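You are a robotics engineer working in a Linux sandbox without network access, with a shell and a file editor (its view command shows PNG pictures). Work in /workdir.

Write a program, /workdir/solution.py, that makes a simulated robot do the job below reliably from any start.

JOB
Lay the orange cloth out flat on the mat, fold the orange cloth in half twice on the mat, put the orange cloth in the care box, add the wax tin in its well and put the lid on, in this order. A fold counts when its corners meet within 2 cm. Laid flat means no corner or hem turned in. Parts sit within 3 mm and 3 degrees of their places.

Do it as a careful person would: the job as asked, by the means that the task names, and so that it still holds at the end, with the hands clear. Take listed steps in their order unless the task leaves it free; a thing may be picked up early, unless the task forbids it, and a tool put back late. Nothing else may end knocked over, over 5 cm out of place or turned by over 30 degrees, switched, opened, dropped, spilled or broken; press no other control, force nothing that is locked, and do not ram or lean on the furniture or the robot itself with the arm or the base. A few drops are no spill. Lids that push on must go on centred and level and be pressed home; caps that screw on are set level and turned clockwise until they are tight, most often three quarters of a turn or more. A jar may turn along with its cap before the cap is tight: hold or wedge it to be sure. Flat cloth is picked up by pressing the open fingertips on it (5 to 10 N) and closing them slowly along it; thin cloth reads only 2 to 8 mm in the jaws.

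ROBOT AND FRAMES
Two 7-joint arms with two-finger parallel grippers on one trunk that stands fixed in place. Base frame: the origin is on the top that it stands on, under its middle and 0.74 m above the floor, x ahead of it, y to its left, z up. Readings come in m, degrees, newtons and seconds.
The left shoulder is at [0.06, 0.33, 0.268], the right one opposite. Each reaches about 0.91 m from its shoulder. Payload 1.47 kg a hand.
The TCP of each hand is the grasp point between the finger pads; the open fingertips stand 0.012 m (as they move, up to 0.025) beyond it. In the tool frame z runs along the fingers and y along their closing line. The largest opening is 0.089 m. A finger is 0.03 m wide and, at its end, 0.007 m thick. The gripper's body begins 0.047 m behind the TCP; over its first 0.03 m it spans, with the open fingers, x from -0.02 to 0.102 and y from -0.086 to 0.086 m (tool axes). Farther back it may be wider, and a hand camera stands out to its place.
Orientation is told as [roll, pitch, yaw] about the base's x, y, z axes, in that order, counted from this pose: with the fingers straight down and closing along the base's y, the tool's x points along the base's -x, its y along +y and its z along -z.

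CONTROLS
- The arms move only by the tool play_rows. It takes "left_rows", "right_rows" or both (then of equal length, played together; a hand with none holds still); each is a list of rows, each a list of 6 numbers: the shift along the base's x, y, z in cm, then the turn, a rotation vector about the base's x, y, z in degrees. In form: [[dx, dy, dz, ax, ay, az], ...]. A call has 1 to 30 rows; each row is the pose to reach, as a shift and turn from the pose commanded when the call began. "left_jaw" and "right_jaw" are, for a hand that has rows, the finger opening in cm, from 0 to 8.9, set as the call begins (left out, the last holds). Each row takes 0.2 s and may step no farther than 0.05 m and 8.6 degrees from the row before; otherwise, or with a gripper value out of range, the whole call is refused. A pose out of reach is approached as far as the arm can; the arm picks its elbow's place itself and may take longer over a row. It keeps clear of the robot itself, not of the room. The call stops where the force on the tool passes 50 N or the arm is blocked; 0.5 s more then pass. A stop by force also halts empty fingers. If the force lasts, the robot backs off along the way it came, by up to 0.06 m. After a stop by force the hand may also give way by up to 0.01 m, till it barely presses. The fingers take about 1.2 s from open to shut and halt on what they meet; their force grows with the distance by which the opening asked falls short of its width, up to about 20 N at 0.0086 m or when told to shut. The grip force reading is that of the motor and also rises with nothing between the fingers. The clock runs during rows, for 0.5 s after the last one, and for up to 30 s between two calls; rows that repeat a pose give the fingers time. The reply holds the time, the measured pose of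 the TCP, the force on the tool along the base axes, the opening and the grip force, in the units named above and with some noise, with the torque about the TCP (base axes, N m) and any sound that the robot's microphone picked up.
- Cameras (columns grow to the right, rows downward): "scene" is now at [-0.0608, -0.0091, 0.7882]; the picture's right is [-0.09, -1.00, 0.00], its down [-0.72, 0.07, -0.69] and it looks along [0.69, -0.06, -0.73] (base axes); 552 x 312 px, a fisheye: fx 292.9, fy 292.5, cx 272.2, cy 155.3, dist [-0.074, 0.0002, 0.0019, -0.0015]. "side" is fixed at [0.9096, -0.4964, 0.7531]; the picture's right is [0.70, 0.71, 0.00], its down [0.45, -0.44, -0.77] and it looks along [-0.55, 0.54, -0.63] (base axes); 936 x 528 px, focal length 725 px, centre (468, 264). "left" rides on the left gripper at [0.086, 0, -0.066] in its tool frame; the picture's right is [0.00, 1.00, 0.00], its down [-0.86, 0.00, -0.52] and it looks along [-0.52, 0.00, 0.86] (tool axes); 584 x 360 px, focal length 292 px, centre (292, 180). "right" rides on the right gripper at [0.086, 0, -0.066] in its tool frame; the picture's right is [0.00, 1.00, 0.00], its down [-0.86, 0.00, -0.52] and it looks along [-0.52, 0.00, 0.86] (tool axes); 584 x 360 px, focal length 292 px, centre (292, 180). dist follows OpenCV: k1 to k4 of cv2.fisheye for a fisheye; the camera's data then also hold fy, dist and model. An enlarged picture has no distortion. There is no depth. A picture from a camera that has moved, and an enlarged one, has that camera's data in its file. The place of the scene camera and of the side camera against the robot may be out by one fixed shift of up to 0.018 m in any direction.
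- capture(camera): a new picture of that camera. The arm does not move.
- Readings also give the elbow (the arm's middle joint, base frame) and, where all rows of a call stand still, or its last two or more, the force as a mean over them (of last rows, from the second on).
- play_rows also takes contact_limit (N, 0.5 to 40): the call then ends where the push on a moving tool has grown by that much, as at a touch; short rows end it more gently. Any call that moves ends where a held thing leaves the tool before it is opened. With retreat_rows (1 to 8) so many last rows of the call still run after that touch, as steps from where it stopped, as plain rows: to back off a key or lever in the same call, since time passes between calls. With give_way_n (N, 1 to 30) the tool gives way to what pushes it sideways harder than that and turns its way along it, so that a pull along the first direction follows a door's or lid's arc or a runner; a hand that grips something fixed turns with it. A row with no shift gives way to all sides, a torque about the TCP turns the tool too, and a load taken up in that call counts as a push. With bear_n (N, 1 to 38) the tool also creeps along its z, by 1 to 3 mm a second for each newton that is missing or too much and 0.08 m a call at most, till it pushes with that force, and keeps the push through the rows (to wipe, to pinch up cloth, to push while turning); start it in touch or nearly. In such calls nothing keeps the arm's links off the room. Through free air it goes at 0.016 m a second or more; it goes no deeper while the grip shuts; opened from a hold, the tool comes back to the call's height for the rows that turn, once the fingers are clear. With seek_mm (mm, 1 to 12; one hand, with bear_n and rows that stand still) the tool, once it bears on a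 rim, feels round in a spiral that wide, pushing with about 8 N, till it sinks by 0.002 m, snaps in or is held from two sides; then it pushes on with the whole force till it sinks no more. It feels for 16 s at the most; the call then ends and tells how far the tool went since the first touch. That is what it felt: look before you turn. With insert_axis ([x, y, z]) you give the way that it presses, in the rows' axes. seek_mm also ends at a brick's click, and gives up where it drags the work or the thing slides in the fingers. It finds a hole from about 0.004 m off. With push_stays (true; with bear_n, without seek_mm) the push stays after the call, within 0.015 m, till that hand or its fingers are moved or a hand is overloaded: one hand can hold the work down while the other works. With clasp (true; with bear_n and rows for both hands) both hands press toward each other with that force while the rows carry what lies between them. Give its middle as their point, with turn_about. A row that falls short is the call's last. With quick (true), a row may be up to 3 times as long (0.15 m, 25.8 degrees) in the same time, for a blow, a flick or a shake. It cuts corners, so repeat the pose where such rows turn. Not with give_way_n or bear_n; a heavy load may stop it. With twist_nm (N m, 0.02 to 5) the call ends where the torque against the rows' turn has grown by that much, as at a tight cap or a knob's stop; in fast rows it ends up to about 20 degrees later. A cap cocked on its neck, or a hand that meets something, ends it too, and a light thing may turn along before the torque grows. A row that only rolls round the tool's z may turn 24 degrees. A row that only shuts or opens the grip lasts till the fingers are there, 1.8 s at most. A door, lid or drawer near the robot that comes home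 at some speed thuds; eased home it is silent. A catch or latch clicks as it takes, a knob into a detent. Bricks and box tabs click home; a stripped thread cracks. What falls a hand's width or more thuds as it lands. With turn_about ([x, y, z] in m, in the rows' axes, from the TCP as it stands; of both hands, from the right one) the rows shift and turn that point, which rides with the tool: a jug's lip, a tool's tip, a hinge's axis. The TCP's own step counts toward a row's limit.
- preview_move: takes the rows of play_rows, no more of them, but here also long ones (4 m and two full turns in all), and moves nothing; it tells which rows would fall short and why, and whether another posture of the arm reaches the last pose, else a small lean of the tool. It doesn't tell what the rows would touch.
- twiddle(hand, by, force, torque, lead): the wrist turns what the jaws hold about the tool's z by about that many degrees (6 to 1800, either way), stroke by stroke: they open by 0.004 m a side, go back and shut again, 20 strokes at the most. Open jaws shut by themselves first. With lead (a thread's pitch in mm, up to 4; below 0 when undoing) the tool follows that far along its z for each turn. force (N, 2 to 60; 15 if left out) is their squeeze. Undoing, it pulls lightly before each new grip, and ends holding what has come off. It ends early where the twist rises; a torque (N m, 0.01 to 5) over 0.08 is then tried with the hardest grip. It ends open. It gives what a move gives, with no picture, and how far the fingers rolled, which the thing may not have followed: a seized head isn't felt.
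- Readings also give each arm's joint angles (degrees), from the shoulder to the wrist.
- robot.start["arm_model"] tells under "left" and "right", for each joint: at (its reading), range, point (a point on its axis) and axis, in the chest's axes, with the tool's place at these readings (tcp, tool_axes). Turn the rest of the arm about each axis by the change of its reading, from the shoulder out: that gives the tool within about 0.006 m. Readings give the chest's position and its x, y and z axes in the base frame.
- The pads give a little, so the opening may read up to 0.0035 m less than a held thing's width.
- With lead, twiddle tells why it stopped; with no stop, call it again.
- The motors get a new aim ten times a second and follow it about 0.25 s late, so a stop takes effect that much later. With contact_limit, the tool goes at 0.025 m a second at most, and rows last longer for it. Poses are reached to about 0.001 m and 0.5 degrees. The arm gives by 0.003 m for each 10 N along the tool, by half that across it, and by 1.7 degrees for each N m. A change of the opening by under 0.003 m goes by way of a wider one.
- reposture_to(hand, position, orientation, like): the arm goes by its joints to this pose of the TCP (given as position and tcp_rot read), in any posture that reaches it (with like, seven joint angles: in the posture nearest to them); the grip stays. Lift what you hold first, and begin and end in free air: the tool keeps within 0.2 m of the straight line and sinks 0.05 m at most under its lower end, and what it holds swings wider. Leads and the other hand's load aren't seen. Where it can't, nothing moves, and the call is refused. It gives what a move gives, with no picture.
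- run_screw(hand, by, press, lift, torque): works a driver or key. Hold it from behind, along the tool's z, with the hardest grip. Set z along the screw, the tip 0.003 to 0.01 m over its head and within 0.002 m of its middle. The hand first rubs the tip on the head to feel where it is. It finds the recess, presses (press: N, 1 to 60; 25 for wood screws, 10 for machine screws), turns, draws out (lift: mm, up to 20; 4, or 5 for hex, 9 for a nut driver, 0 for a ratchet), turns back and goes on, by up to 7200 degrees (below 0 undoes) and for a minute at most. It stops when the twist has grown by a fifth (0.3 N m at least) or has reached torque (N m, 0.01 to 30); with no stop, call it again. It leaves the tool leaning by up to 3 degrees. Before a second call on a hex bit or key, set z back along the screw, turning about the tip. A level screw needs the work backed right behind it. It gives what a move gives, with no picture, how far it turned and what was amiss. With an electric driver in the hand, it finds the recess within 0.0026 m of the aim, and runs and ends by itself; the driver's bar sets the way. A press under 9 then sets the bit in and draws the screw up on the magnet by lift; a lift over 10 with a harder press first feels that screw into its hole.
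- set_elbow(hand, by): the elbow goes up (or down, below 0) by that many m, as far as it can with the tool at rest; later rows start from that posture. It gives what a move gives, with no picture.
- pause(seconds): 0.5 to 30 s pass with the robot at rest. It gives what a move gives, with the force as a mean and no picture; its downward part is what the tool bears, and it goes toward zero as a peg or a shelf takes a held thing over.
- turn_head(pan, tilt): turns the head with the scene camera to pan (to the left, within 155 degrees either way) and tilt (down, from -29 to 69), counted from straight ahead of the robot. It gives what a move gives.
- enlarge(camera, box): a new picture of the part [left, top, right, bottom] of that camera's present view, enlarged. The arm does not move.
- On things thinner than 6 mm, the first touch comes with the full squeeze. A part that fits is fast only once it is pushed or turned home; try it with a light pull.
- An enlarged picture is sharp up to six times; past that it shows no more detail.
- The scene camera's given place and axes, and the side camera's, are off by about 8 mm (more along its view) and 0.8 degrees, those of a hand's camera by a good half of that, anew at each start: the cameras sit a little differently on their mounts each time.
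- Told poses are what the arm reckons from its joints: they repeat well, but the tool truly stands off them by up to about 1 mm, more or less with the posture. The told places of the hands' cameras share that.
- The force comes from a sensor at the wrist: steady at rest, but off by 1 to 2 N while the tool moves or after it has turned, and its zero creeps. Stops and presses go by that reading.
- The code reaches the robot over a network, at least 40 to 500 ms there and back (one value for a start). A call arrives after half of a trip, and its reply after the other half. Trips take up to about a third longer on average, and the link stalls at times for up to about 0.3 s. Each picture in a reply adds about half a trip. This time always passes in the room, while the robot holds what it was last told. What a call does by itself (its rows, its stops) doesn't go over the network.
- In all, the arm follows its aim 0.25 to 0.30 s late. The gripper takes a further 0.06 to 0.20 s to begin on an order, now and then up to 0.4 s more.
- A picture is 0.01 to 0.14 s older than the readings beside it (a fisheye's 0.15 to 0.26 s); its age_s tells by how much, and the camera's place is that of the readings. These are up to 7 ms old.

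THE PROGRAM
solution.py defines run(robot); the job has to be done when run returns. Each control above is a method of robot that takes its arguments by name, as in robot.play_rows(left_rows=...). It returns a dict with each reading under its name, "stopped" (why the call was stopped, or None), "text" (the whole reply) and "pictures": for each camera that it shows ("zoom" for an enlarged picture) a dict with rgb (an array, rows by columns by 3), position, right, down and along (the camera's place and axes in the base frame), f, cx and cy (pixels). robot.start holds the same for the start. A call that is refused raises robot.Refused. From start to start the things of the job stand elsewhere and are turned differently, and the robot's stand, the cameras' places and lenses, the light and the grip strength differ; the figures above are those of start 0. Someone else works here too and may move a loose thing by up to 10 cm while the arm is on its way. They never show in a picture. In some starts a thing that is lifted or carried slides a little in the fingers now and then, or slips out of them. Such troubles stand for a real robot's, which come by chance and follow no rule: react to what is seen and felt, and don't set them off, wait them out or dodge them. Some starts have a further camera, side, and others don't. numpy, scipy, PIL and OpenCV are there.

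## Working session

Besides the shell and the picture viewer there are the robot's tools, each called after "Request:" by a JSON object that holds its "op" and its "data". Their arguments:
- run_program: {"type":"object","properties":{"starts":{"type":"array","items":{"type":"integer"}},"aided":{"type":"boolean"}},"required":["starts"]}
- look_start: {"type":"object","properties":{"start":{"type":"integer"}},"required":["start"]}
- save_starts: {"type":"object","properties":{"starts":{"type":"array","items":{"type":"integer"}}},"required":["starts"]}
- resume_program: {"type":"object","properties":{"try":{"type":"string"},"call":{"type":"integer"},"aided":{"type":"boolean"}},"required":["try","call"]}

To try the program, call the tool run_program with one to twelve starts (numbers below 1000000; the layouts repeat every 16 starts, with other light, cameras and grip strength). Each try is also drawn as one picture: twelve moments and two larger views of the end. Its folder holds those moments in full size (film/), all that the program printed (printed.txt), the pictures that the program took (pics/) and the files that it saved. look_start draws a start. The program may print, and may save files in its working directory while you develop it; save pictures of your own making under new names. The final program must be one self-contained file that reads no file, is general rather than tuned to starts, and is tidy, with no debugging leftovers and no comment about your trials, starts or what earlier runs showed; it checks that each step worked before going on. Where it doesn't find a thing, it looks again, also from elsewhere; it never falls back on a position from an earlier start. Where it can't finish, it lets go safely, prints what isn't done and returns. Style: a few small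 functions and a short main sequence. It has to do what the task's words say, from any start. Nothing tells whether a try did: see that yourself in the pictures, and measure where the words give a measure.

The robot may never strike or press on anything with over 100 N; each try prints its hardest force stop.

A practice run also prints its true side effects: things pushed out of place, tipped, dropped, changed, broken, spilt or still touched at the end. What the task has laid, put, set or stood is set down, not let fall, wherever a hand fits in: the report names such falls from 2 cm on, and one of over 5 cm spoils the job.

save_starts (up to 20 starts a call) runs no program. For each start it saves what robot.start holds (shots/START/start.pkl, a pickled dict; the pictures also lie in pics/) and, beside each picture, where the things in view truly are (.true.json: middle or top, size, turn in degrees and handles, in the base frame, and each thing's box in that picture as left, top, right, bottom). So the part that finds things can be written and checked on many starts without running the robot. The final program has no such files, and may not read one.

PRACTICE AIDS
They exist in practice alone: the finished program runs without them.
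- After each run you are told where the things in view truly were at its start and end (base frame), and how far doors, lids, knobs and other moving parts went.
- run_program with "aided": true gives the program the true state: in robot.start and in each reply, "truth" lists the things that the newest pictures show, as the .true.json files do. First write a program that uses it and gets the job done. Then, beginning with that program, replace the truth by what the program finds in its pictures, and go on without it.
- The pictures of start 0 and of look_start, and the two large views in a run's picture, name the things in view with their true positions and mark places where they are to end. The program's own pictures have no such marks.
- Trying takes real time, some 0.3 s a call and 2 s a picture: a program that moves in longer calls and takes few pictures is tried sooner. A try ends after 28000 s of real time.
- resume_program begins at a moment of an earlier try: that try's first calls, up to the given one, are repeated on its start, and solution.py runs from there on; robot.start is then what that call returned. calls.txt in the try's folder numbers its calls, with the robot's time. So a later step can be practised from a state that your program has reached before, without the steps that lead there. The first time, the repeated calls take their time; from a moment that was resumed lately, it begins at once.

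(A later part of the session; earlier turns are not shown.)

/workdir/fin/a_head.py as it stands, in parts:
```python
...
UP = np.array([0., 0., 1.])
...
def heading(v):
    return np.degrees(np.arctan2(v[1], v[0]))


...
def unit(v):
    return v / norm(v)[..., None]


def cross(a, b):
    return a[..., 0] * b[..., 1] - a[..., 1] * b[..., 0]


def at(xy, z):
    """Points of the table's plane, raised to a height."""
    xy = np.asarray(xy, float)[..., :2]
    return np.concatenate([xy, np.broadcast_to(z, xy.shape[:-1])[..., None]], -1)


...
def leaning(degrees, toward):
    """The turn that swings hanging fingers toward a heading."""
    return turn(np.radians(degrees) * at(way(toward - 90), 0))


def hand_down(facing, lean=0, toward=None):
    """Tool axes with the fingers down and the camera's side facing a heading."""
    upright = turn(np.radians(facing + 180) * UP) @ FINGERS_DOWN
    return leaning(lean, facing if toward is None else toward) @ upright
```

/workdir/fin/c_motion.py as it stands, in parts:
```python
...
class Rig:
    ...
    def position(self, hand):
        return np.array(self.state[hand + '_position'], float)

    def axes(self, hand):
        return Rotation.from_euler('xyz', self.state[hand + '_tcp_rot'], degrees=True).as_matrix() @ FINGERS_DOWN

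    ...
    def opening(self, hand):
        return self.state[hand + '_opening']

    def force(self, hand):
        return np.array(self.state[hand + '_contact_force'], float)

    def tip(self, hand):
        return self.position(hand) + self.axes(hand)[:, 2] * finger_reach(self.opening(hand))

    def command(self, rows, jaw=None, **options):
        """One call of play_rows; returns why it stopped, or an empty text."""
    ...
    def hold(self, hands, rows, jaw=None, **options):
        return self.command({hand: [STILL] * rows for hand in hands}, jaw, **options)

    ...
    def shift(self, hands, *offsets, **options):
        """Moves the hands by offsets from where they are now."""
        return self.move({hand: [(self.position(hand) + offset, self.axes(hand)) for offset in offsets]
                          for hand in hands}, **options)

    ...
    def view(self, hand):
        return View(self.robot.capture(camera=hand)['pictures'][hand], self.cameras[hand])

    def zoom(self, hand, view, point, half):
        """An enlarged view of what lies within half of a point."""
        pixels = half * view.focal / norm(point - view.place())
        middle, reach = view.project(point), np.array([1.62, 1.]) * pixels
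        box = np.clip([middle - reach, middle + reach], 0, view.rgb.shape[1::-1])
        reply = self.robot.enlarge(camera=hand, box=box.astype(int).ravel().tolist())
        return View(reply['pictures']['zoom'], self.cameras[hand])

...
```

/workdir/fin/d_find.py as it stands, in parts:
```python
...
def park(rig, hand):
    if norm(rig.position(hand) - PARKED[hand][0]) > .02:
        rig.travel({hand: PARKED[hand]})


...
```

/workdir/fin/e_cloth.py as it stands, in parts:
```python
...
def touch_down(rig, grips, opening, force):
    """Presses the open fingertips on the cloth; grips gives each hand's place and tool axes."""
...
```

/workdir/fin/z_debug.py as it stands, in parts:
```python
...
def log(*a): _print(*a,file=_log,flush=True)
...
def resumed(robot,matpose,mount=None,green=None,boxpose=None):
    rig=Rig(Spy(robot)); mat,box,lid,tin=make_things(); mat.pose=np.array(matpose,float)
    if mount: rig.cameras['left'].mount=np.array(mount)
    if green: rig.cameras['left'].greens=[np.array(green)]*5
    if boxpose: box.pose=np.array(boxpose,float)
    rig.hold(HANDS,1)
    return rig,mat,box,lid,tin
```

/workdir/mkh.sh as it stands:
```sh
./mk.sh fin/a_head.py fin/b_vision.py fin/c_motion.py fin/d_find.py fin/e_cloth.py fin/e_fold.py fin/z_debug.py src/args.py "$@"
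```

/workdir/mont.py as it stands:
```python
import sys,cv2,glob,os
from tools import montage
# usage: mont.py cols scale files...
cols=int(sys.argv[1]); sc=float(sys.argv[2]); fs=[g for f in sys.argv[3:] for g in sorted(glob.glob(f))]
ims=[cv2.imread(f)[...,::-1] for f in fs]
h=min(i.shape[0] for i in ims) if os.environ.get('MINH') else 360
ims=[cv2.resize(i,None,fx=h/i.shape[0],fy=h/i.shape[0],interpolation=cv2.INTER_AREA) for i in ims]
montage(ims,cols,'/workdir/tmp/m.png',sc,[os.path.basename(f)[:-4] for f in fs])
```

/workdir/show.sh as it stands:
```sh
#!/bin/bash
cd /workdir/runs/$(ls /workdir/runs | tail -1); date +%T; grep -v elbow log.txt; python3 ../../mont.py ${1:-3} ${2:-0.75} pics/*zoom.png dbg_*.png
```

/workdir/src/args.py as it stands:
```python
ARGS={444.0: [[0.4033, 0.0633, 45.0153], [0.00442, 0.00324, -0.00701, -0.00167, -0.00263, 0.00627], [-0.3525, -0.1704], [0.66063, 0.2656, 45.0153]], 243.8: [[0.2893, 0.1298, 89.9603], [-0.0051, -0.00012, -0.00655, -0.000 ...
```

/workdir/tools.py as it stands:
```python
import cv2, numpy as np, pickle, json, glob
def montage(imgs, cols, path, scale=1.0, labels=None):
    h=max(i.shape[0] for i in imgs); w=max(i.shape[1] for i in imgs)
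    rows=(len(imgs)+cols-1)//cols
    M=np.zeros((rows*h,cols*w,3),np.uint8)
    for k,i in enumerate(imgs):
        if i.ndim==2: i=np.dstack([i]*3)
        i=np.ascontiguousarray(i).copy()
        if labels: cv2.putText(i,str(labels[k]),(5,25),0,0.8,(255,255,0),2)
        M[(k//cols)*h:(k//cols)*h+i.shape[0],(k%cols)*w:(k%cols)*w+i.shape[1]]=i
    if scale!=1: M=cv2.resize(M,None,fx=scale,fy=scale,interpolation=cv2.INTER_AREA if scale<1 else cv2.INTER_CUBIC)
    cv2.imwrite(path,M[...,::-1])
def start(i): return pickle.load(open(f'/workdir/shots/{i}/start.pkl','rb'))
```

```bash
/workdir/show.sh 3 .6
```

```text
13:51:56
[ 0.3689 -0.0895] [0.3694 0.2109] 89.89215
   touch [ 0.4265 -0.0652  0.0073] F[-1.0, 0.4, 6.0] o=0.0584 [ 0.3053 -0.0637  0.0039] F[-1.7, -1.2, 6.1] o=0.0584 t 320.2 # 6
      tq touch left -0.142 roll -1.75 right -0.021 roll 2.10
      tq level left 0.053 roll -1.36 right -0.001 roll 1.90
   step [ 0.4263 -0.0637  0.0071] F[-0.3, -3.5, 7.9] o=0.0476 [ 0.3059 -0.0579  0.0042] F[-0.6, -2.0, 6.7] o=0.0468 t 322.7 # 8
      tq step left -0.014 roll -0.87 right -0.100 roll 2.20
   step [ 0.4266 -0.0574  0.0073] F[-0.3, -2.7, 8.8] o=0.0344 [ 0.3059 -0.0514  0.0041] F[-0.4, -1.7, 6.4] o=0.0351 t 324.6 # 9
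      tq step left 0.039 roll -1.26 right -0.104 roll 2.50
[[301, -67, 18], [299, 208, 6], [297, 209, 4], [304, -66, 15]]
   step [ 0.4262 -0.0505  0.0076] F[0.3, -2.6, 6.1] o=0.0228 [ 0.3062 -0.0455  0.0047] F[-0.7, -0.8, 8.1] o=0.0216 t 328.2 # 17
      tq step left -0.041 roll -1.26 right -0.132 roll 2.30
   step [ 0.426  -0.0447  0.0076] F[0.2, -3.2, 6.8] o=0.0112 [ 0.3062 -0.041   0.005 ] F[0.7, -3.6, 6.9] o=0.0144 t 330.1 # 18
      tq step left 0.015 roll -1.07 right -0.074 roll 2.20
   step [ 0.4255 -0.041   0.0075] F[-0.7, -4.9, 6.7] o=0.0032 [ 0.3058 -0.0359  0.0049] F[0.4, -4.9, 8.2] o=0.0120 t 332.1 # 19
      tq step left -0.004 roll -1.07 right -0.075 roll 2.10
   shut [ 0.4255 -0.041   0.0075] F[-0.6, -4.7, 6.6] o=0.0032 [ 0.3058 -0.0359  0.0049] F[0.5, -4.6, 7.5] o=0.0120 t 333.2 # 20
[[300, -41, 19], [299, 208, 6], [297, 209, 4], [303, -38, 10]]
   up [0.4276 0.0634 0.0845] F[-0.2, -0.2, -0.8] o=0.0028 [0.308  0.0645 0.0878] F[0.0, -0.1, 0.2] o=0.0112 t 337.5 # 27
   gaps up [[302, 63, 103], [299, 208, 6], [297, 209, 4], [387, -40, 8]] [174, 176, 164, 3, 263, 265] 0.38 0.104
   down [0.43   0.164  0.0204] F[-0.4, -1.3, -2.1] o=0.0028 [0.3096 0.1688 0.0189] F[-0.2, 0.1, -0.2] o=0.0112 t 342.4 # 34
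   gaps down [[304, 173, 35], [299, 208, 6], [297, 209, 4], [406, 29, 4]] [46, 48, 179, 3, 209, 210] 0.29 0.035
   gaps QUARTER [[304, 205, 17], [299, 208, 6], [297, 209, 4], [407, 31, 5]] [12, 15, 203, 3, 207, 209] 0.29 0.034
#0 call 50 t 361 Q share 0.270
   own  [[0.304, 0.205, 0.017], [0.299, 0.208, 0.006], [0.297, 0.209, 0.004], [0.407, 0.031, 0.005]] 0.29 0.034
```

View /workdir/tmp/m.png

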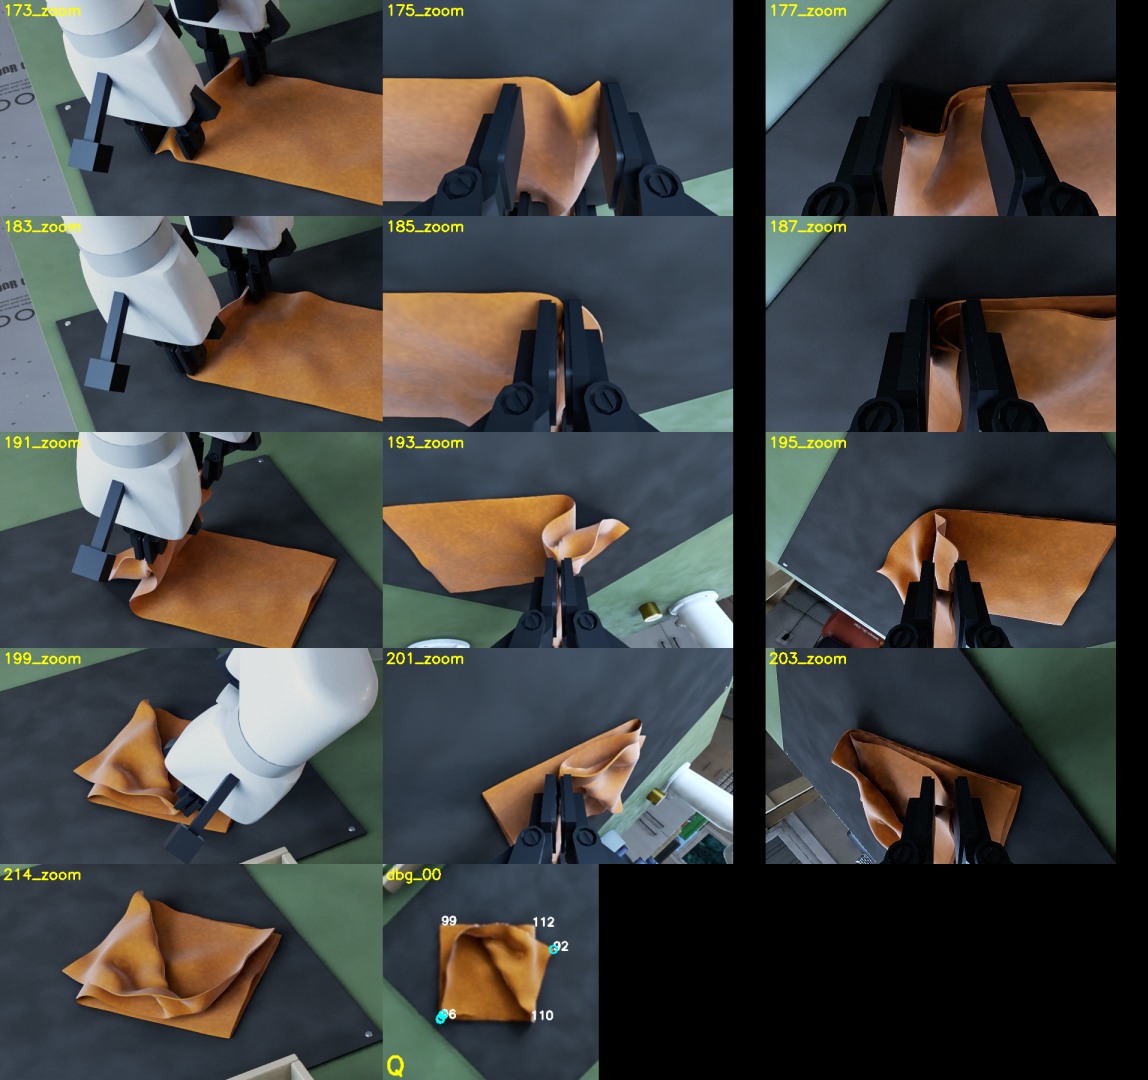

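```bash
cd /workdir && cat > src/h7.py <<'EOF'
MOVES=10
def corners(rig):
    rig.view('right'); t=rig.robot.truth['orange cloth']; return (np.array(t['own_corners'])*1000).round().astype(int).tolist()
def roll_load(rig,h):
    R=rig.axes(h); T=np.array(rig.state[h+'_torque'])-np.cross(rig.tip(h)-rig.position(h),rig.force(h))
    return T@at(unit(R[:2,0]),0)
H=['right']
def see(rig,tag,pic=True):
    log(tag,rig.tip('right'),rig.force('right'),'o %.4f'%rig.opening('right'),'tq %.2f'%roll_load(rig,'right'),corners(rig))
    if pic: rig.zoom('right',rig.view('right'),rig.tip('right')+.01*UP,.035)
def trial(rig,corner,u,pin,inside,steps,F=7):
    op=pin+.004; v=np.array([1.,0]); axes=leaning(1.8,heading(u))@hand_down(180)
    touch_down(rig,{'right':(corner+(pin-op/2)*u+inside*v,axes)},op,F); see(rig,'touch',False)
    for o,follow,rise,pic in steps:
        d=at(follow*(op-o)/2*u,rise); op=o
        rig.command({'right':[[*100*s*d,0,0,0] for s in (.33,.67,1)]},o,**({} if rise else dict(bear_n=F))); see(rig,'step %.3f'%o,pic)
    rig.shift(H,at(.01*u,.05)); see(rig,'lifted')
    rig.shift(H,at(-.035*u,-.04)); rig.hold(H,3,jaw=.05); rig.shift(H,at(-.02*u,.02),at(-.02*u,.08)); see(rig,'free',False)
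def run(robot):
    rig,mat,box,lid,tin=resumed(robot,*ARGS[min(ARGS,key=lambda t:abs(t-266))])
    park(rig,'left')
    A,B=np.array([.295,-.087]),np.array([.295,.2105]); Y=np.array([0,1.])
    exec(TRIALS)
EOF
cat > src/q.py <<'EOF'
TRIALS='''
trial(rig,A,Y,.054,.012,[(.052,1,0,1),(.047,1,0,1),(.041,1,0,1),(.035,1,0,1),(.026,1,.01,1),(0,0,.002,1)])
trial(rig,B,-Y,.054,.012,[(.04,0,0,1),(0,0,0,1)])
'''
EOF
./mkh.sh src/q.py src/h7.py
```

```text
13:53:31
```

Request:
{"op": "resume_program", "data": {"try": "040_start5", "call": 126, "aided": true}}

```text
start 5: the program ran to its end; ended at 371 s after 61 calls; force stops 1, the hardest at 50 N; side effects: none; picture: runs/046_start5/film.png
truly, at the start (base frame, m): orange cloth middle [0.236, -0.235, 0.024], its own corners [[0.205, -0.338, 0.001], [0.241, -0.246, 0.006], [0.192, -0.133, 0.001], [0.259, -0.289, 0.027]], 19% lying open; mat top [0.403, 0.064, 0.003], turned 45.0 degrees; care box top [0.681, 0.245, 0.005], turned 45.0 degrees; wax tin middle [0.091, -0.183, 0.016], turned 107.0 degrees; box lid middle [0.493, 0.57, 0.02], turned -161.0 degrees; oil flask middle [0.57, 0.312, 0.018], turned 45.0 degrees; care box middle [0.66, 0.266, 0.028], turned 45.0 degrees
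truly, at the end (base frame, m): orange cloth middle [0.357, 0.045, 0.009], its own corners [[0.298, -0.1, 0.005], [0.286, 0.18, 0.019], [0.29, 0.178, 0.01], [0.303, -0.098, 0.004]], 48% lying open; mat top [0.403, 0.064, 0.003], turned 45.0 degrees; care box top [0.681, 0.245, 0.005], turned 45.0 degrees; wax tin middle [0.091, -0.183, 0.016], turned 107.0 degrees; box lid middle [0.493, 0.57, 0.02], turned -161.0 degrees; oil flask middle [0.57, 0.312, 0.018], turned 45.0 degrees; care box middle [0.66, 0.266, 0.028], turned 45.0 degrees
```

```bash
cd /workdir/runs/$(ls /workdir/runs | tail -1); grep -v elbow log.txt; python3 ../../mont.py 4 .55 pics/*zoom.png
```

```text
touch [ 0.307  -0.0615  0.004 ] [-2.3 -1.5  9.4] o 0.0588 tq 0.10 [[300, -87, 6], [297, 208, 6], [296, 209, 4], [295, -85, 5]]
step 0.052 [ 0.3073 -0.059   0.0038] [-2.2 -2.2  7.8] o 0.0532 tq -0.03 [[300, -84, 6], [297, 208, 6], [296, 209, 4], [296, -84, 5]]
step 0.047 [ 0.3074 -0.0557  0.0041] [-2.2 -1.   7.1] o 0.0463 tq -0.11 [[300, -77, 13], [297, 208, 6], [296, 209, 4], [296, -77, 5]]
step 0.041 [ 0.3074 -0.0517  0.0042] [-0.4  0.   6.3] o 0.0400 tq -0.16 [[300, -70, 12], [297, 208, 6], [296, 209, 4], [296, -70, 6]]
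step 0.035 [ 0.3073 -0.0491  0.0044] [-1.8  0.5  6.8] o 0.0344 tq -0.08 [[300, -64, 12], [297, 208, 6], [296, 209, 4], [296, -64, 6]]
   STOP #25 336.0 stopped in row 3 (right hand): the held thing left the tool; the commanded pose is now the measured one
step 0.026 [ 0.307  -0.0459  0.0112] [-0.1  0.2  0.1] o 0.0293 tq 0.04 [[301, -57, 19], [297, 208, 6], [296, 209, 4], [298, -58, 9]]
step 0.000 [ 0.307  -0.0458  0.0126] [ 0.1  0.2 -0.1] o 0.0036 tq 0.03 [[301, -46, 22], [293, 197, 5], [296, 209, 5], [299, -46, 8]]
lifted [ 0.3066 -0.0362  0.0623] [-0.1  0.4 -0.1] o 0.0036 tq 0.06 [[301, -37, 72], [293, 196, 5], [296, 210, 5], [299, -36, 58]]
free [ 0.3063 -0.0915  0.1051] [0.2 0.4 0.1] o 0.0504 tq 0.07 [[311, -111, 4], [283, 170, 5], [289, 190, 6], [303, -98, 4]]
touch [0.3067 0.1857 0.0043] [-1.  -1.2  5.9] o 0.0592 tq 0.17 [[311, -111, 4], [283, 170, 6], [289, 190, 6], [303, -98, 4]]
step 0.040 [0.3084 0.1848 0.0045] [ 0.4 -3.5  7.6] o 0.0412 tq 0.19 [[309, -110, 4], [284, 177, 6], [289, 190, 4], [303, -98, 4]]
step 0.000 [0.3077 0.1871 0.0043] [ 0.  -0.7  6.8] o 0.0000 tq -0.01 [[298, -100, 5], [285, 188, 4], [289, 190, 4], [303, -98, 4]]
   STOP #54 365.3 stopped in row 2 (right hand): the held thing left the tool; the commanded pose is now the measured one
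lifted [0.3087 0.1821 0.033 ] [0.4 0.5 1.6] o 0.0000 tq 0.05 [[298, -100, 5], [285, 188, 5], [289, 190, 4], [303, -98, 4]]
   STOP #58 367.6 stopped in row 2 (right hand): the force on the tool passed its limit at 50 N (the readings are from after the stop); the commande
free [0.3067 0.2236 0.0841] [0.1 0.  0. ] o 0.0500 tq 0.02 [[298, -100, 5], [286, 180, 19], [290, 178, 10], [303, -98, 4]]
```

View /workdir/tmp/m.png

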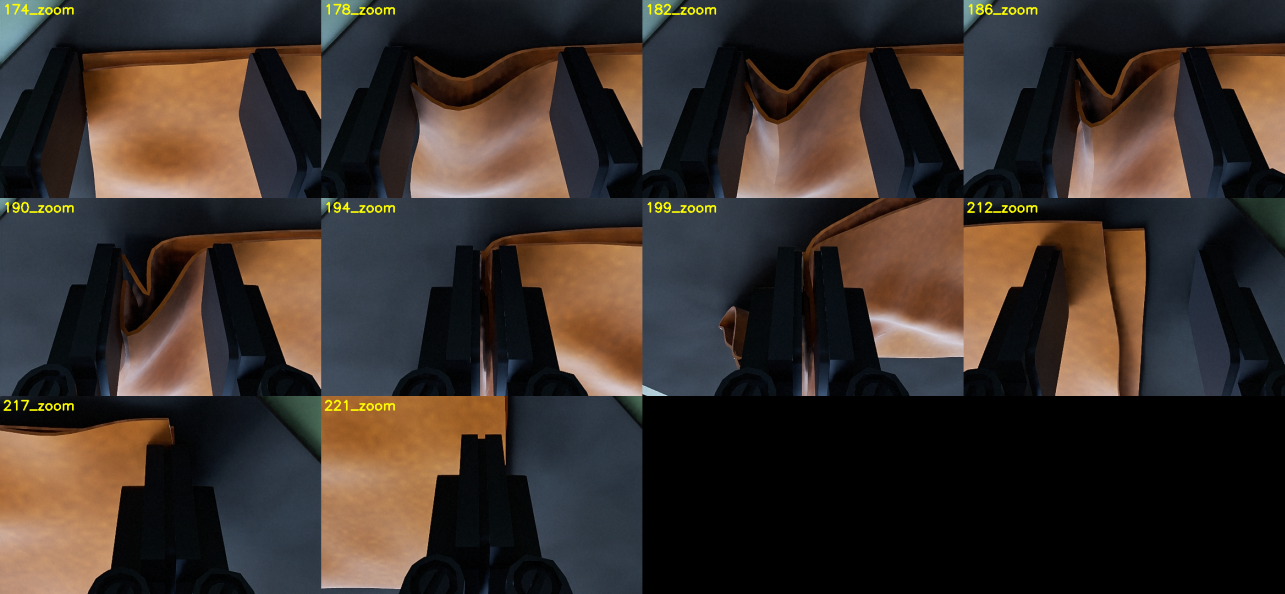

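```bash
cd /workdir; ls; ls fin src; wc -l fin/*; cat mkh.sh mk.sh show.sh
```

```text
__pycache__
dbg.py
fin
mk.sh
mkh.sh
mkres.py
mont.py
pics
runs
shots
show.sh
solution.py
src
start0
tmp
tools.py
tr.py
undef.py
fin:
a_head.py
b_vision.py
c_motion.py
d_find.py
e_cloth.py
e_fold.py
f_parts.py
z_debug.py

src:
args.py
e1.py
e10.py
e11.py
e12.py
e13.py
e14.py
e15.py
e16.py
e17.py
e18.py
e2.py
e3.py
e4.py
e5.py
e6.py
e7.py
e8.py
e9.py
f1.py
f2.py
f3.py
g1.py
g2.py
h1.py
h2.py
h3.py
h4.py
h5.py
h6.py
h7.py
lib0.py
lib1.py
lib2.py
lib3.py
lib4.py
lib5.py
lib6.py
lib7.py
lib8.py
lib9.py
q.py
   71 fin/a_head.py
  212 fin/b_vision.py
  191 fin/c_motion.py
   75 fin/d_find.py
  340 fin/e_cloth.py
   77 fin/e_fold.py
  176 fin/f_parts.py
   66 fin/z_debug.py
 1208 total
./mk.sh fin/a_head.py fin/b_vision.py fin/c_motion.py fin/d_find.py fin/e_cloth.py fin/e_fold.py fin/z_debug.py src/args.py "$@"
#!/bin/bash
cd /workdir; cat "$@" > solution.py; python3 -m py_compile solution.py; python3 undef.py; date +%T
#!/bin/bash
cd /workdir/runs/$(ls /workdir/runs | tail -1); date +%T; grep -v elbow log.txt; python3 ../../mont.py ${1:-3} ${2:-0.75} pics/*zoom.png dbg_*.png
```

```bash
cd /workdir; cat fin/a_head.py fin/c_motion.py
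```

```text
"""Lay the cloth flat, fold it twice, pack it and the wax tin into the care box, put the lid on."""
from collections import namedtuple
from contextlib import suppress
from itertools import permutations, product

import cv2
import numpy as np
from scipy.ndimage import gaussian_filter1d, minimum_filter1d
from scipy.optimize import least_squares
from scipy.spatial.transform import Rotation

HANDS = ('left', 'right')
SHOULDER = {'left': np.array([.06, .33]), 'right': np.array([.06, -.33])}
SHOULDER_Z = .268
FINGERS_DOWN = np.diag([-1., 1., -1.])
CAMERA_IN_TOOL = np.array([.086, 0., -.066])
UP = np.array([0., 0., 1.])


class Trouble(Exception):
    """A step that could not be done."""


# ---------------------------------------------------------------- geometry

def wrap(degrees):
    return (degrees + 180) % 360 - 180


def way(degrees):
    """Unit vector in the table's plane."""
    return np.array([np.cos(np.radians(degrees)), np.sin(np.radians(degrees))])


def heading(v):
    return np.degrees(np.arctan2(v[1], v[0]))


def norm(v):
    return np.linalg.norm(v, axis=-1)


def unit(v):
    return v / norm(v)[..., None]


def cross(a, b):
    return a[..., 0] * b[..., 1] - a[..., 1] * b[..., 0]


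def at(xy, z):
    """Points of the table's plane, raised to a height."""
    xy = np.asarray(xy, float)[..., :2]
    return np.concatenate([xy, np.broadcast_to(z, xy.shape[:-1])[..., None]], -1)


def turn(rotvec):
    return Rotation.from_rotvec(rotvec).as_matrix()


def leaning(degrees, toward):
    """The turn that swings hanging fingers toward a heading."""
    return turn(np.radians(degrees) * at(way(toward - 90), 0))


def hand_down(facing, lean=0, toward=None):
    """Tool axes with the fingers down and the camera's side facing a heading."""
    upright = turn(np.radians(facing + 180) * UP) @ FINGERS_DOWN
    return leaning(lean, facing if toward is None else toward) @ upright


# ---------------------------------------------------------------- moving

WIDE = .089
STILL = [0.] * 6


def finger_reach(opening):
    """How far the fingertips stand beyond the TCP."""
    return .025 - .013 * (opening / WIDE) ** 3


def tip_pose(tip, axes, opening=0):
    return tip - axes[:, 2] * finger_reach(opening), axes


def bearing(hand, point):
    return heading(np.asarray(point)[:2] - SHOULDER[hand])


def stretch(hand, position, axes):
    """Distance from the shoulder to the wrist for a pose of the tool."""
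    arm = position - .247 * axes[:, 2] - at(SHOULDER[hand], SHOULDER_Z)
    return norm(arm - .076 * unit(arm - axes[:, 2] * (arm @ axes[:, 2])))


def leaned(hand, tip, axes, toward=None, most=50):
    """Tool axes, leaning toward or away from a heading no more than the reach to a point demands, or None."""
    for lean in sorted(range(-most, most + 1), key=abs):
        tilted = leaning(lean, bearing(hand, tip) if toward is None else toward) @ axes
        if .17 < stretch(hand, tip_pose(tip, tilted)[0], tilted) < .625:
            return tilted
    return None


def split(axes):
    """Tool axes as the camera side's heading and a rotation vector of lean."""
    normal = np.cross(-UP, axes[:, 2])
    lean = normal * np.arctan2(norm(normal), -axes[2, 2]) / max(norm(normal), 1e-9)
    return heading((turn(-lean) @ axes)[:, 0]), lean


def swing(before, after):
    return Rotation.from_matrix(after @ before.T).as_rotvec()


def rows_needed(before, after, step):
    return max(norm(after[0] - before[0]) / step, np.degrees(norm(swing(before[1], after[1]))) / 8)


class Rig:
    """The robot's controls in terms of poses: (TCP position, tool axes)."""

    def __init__(self, robot):
        self.robot, self.state = robot, robot.start
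        self.cameras = {hand: Camera() for hand in HANDS}

    def position(self, hand):
        return np.array(self.state[hand + '_position'], float)

    def axes(self, hand):
        return Rotation.from_euler('xyz', self.state[hand + '_tcp_rot'], degrees=True).as_matrix() @ FINGERS_DOWN

    def pose(self, hand):
        return self.position(hand), self.axes(hand)

    def opening(self, hand):
        return self.state[hand + '_opening']

    def force(self, hand):
        return np.array(self.state[hand + '_contact_force'], float)

    def tip(self, hand):
        return self.position(hand) + self.axes(hand)[:, 2] * finger_reach(self.opening(hand))

    def command(self, rows, jaw=None, **options):
        """One call of play_rows; returns why it stopped, or an empty text."""
        for hand in rows:
            options[hand + '_rows'] = np.round(rows[hand], 3).tolist()
            if jaw is not None:
                options[hand + '_jaw'] = round(100 * jaw, 2)
        self.state = self.robot.play_rows(**options)
        return self.state['stopped'] or ''

    def hold(self, hands, rows, jaw=None, **options):
        return self.command({hand: [STILL] * rows for hand in hands}, jaw, **options)

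    def follow(self, paths, jaw=None, **options):
        """Plays a list of poses for each hand."""
        base = {hand: self.pose(hand) for hand in paths}
        while any(paths.values()):
            stop = self.command({hand: [[*100 * (position - base[hand][0]), *np.degrees(swing(base[hand][1], axes))]
                                        for position, axes in path[:30]] for hand, path in paths.items()},
                                jaw, **options)
            if not stop:
                done, base = 30, {hand: path[:30][-1] for hand, path in paths.items()}
            elif 'left the tool' in stop and all(self.opening(hand) > .012 for hand in paths):
                base = {hand: self.pose(hand) for hand in paths}
                done = np.argmin(sum(np.array([rows_needed(base[hand], pose, .04) for pose in path])
                                     for hand, path in paths.items()))
            else:
                return stop
            paths = {hand: path[done:] for hand, path in paths.items()}
        return ''

    def move(self, waypoints, step=.04, jaw=None, **options):
        """Goes straight through each hand's waypoints, the hands keeping time with each other."""
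        paths = {hand: [self.pose(hand)] for hand in waypoints}
        for poses in zip(*waypoints.values()):
            legs = {hand: (paths[hand][-1], pose) for hand, pose in zip(waypoints, poses)}
            count = int(max(rows_needed(*leg, step) for leg in legs.values())) + 1
            for hand, ((start, before), (end, after)) in legs.items():
                paths[hand] += [(start + share * (end - start), turn(share * swing(before, after)) @ before)
                                for share in np.arange(1, count + 1) / count]
        return self.follow({hand: path[1:] for hand, path in paths.items()}, jaw, **options)

    def shift(self, hands, *offsets, **options):
        """Moves the hands by offsets from where they are now."""
        return self.move({hand: [(self.position(hand) + offset, self.axes(hand)) for offset in offsets]
                          for hand in hands}, **options)

    def arc(self, hand, position, axes):
        """The way to a pose, clear of the shoulder and with the wrist's turn in range, as a function of 0 to 1."""
        ends = np.array([np.r_[point, wrap(facing - bearing(hand, point)), lean] for point, (facing, lean) in
                         ((self.position(hand), split(self.axes(hand))), (position, split(axes)))])
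        wrist = self.state[hand + '_joint angles'][6] * (1 if hand == 'left' else -1)
        ends[0, 3] = wrist + wrap(ends[0, 3] - wrist)
        nearest = min(.27, *norm(ends[:, :2] - SHOULDER[hand]))

        def pose(share):
            x, y, z, twist, *lean = ends[0] + share * (ends[1] - ends[0])
            side, radius = bearing(hand, [x, y]), max(nearest, norm([x, y] - SHOULDER[hand]))
            return at(SHOULDER[hand] + radius * way(side), z), turn(lean) @ hand_down(side + twist)
        return pose

    def travel(self, goals, jaw=None, step=.048):
        """Takes each hand through free air to its goal and checks that it arrived."""
        arcs = {hand: self.arc(hand, *goal) for hand, goal in goals.items()}
        count = int(max(20 * rows_needed(arc(k / 20), arc((k + 1) / 20), step)
                        for arc in arcs.values() for k in range(20))) + 1
        stop = self.follow({hand: [arc((k + 1) / count) for k in range(count)] for hand, arc in arcs.items()}, jaw)
        self.expect(goals, stop)
        for hand in goals:
            self.raise_elbow(hand)

    def raise_elbow(self, hand):
        """Brings an elbow that has strayed sideways back over its arm."""
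        elbow = np.array(self.state[hand + '_elbow'][:2]) - SHOULDER[hand]
        if abs(cross(way(bearing(hand, self.position(hand) - .25 * self.axes(hand)[:, 2])), elbow)) > .07:
            with suppress(self.robot.Refused):
                self.state = self.robot.set_elbow(hand=hand, by=.15); log('   elbow', hand, elbow, self.state[hand + '_elbow'], self.state[hand + '_joint angles'])

    def expect(self, goals, stop=''):
        for hand, goal in goals.items():
            if rows_needed(self.pose(hand), goal, .015) > 1:
                raise Trouble(f'the {hand} hand did not get to its place {stop}')

    def view(self, hand):
        return View(self.robot.capture(camera=hand)['pictures'][hand], self.cameras[hand])

    def zoom(self, hand, view, point, half):
        """An enlarged view of what lies within half of a point."""
        pixels = half * view.focal / norm(point - view.place())
        middle, reach = view.project(point), np.array([1.62, 1.]) * pixels
        box = np.clip([middle - reach, middle + reach], 0, view.rgb.shape[1::-1])
        reply = self.robot.enlarge(camera=hand, box=box.astype(int).ravel().tolist())
        return View(reply['pictures']['zoom'], self.cameras[hand])

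    def look(self, hand, xy, height, twist=0, lean=21):
        """A view from above a point, or from as near to that as the arm comfortably gets."""
        side = bearing(hand, xy)
        axes = hand_down(side + twist, lean)
        for radius in sorted(np.arange(.25, .75, .01), key=lambda r: abs(r - norm(xy - SHOULDER[hand]))):
            position = at(SHOULDER[hand] + radius * way(side), height) - axes @ CAMERA_IN_TOOL
            if .2 < stretch(hand, position, axes) < .6:
                break
        self.travel({hand: (position, axes)}, WIDE)
        return self.view(hand)


def let_go(rig, hands, opening, rise=.1):
    rig.hold(hands, 2, jaw=opening)
    rig.shift(hands, .02 * UP, rise * UP, step=.035)


def press(rig, hands, force):
    for _ in range(4):
        rig.hold(hands, 2, bear_n=force)
        if all(rig.force(hand)[2] > .55 * force for hand in hands):
            return
```

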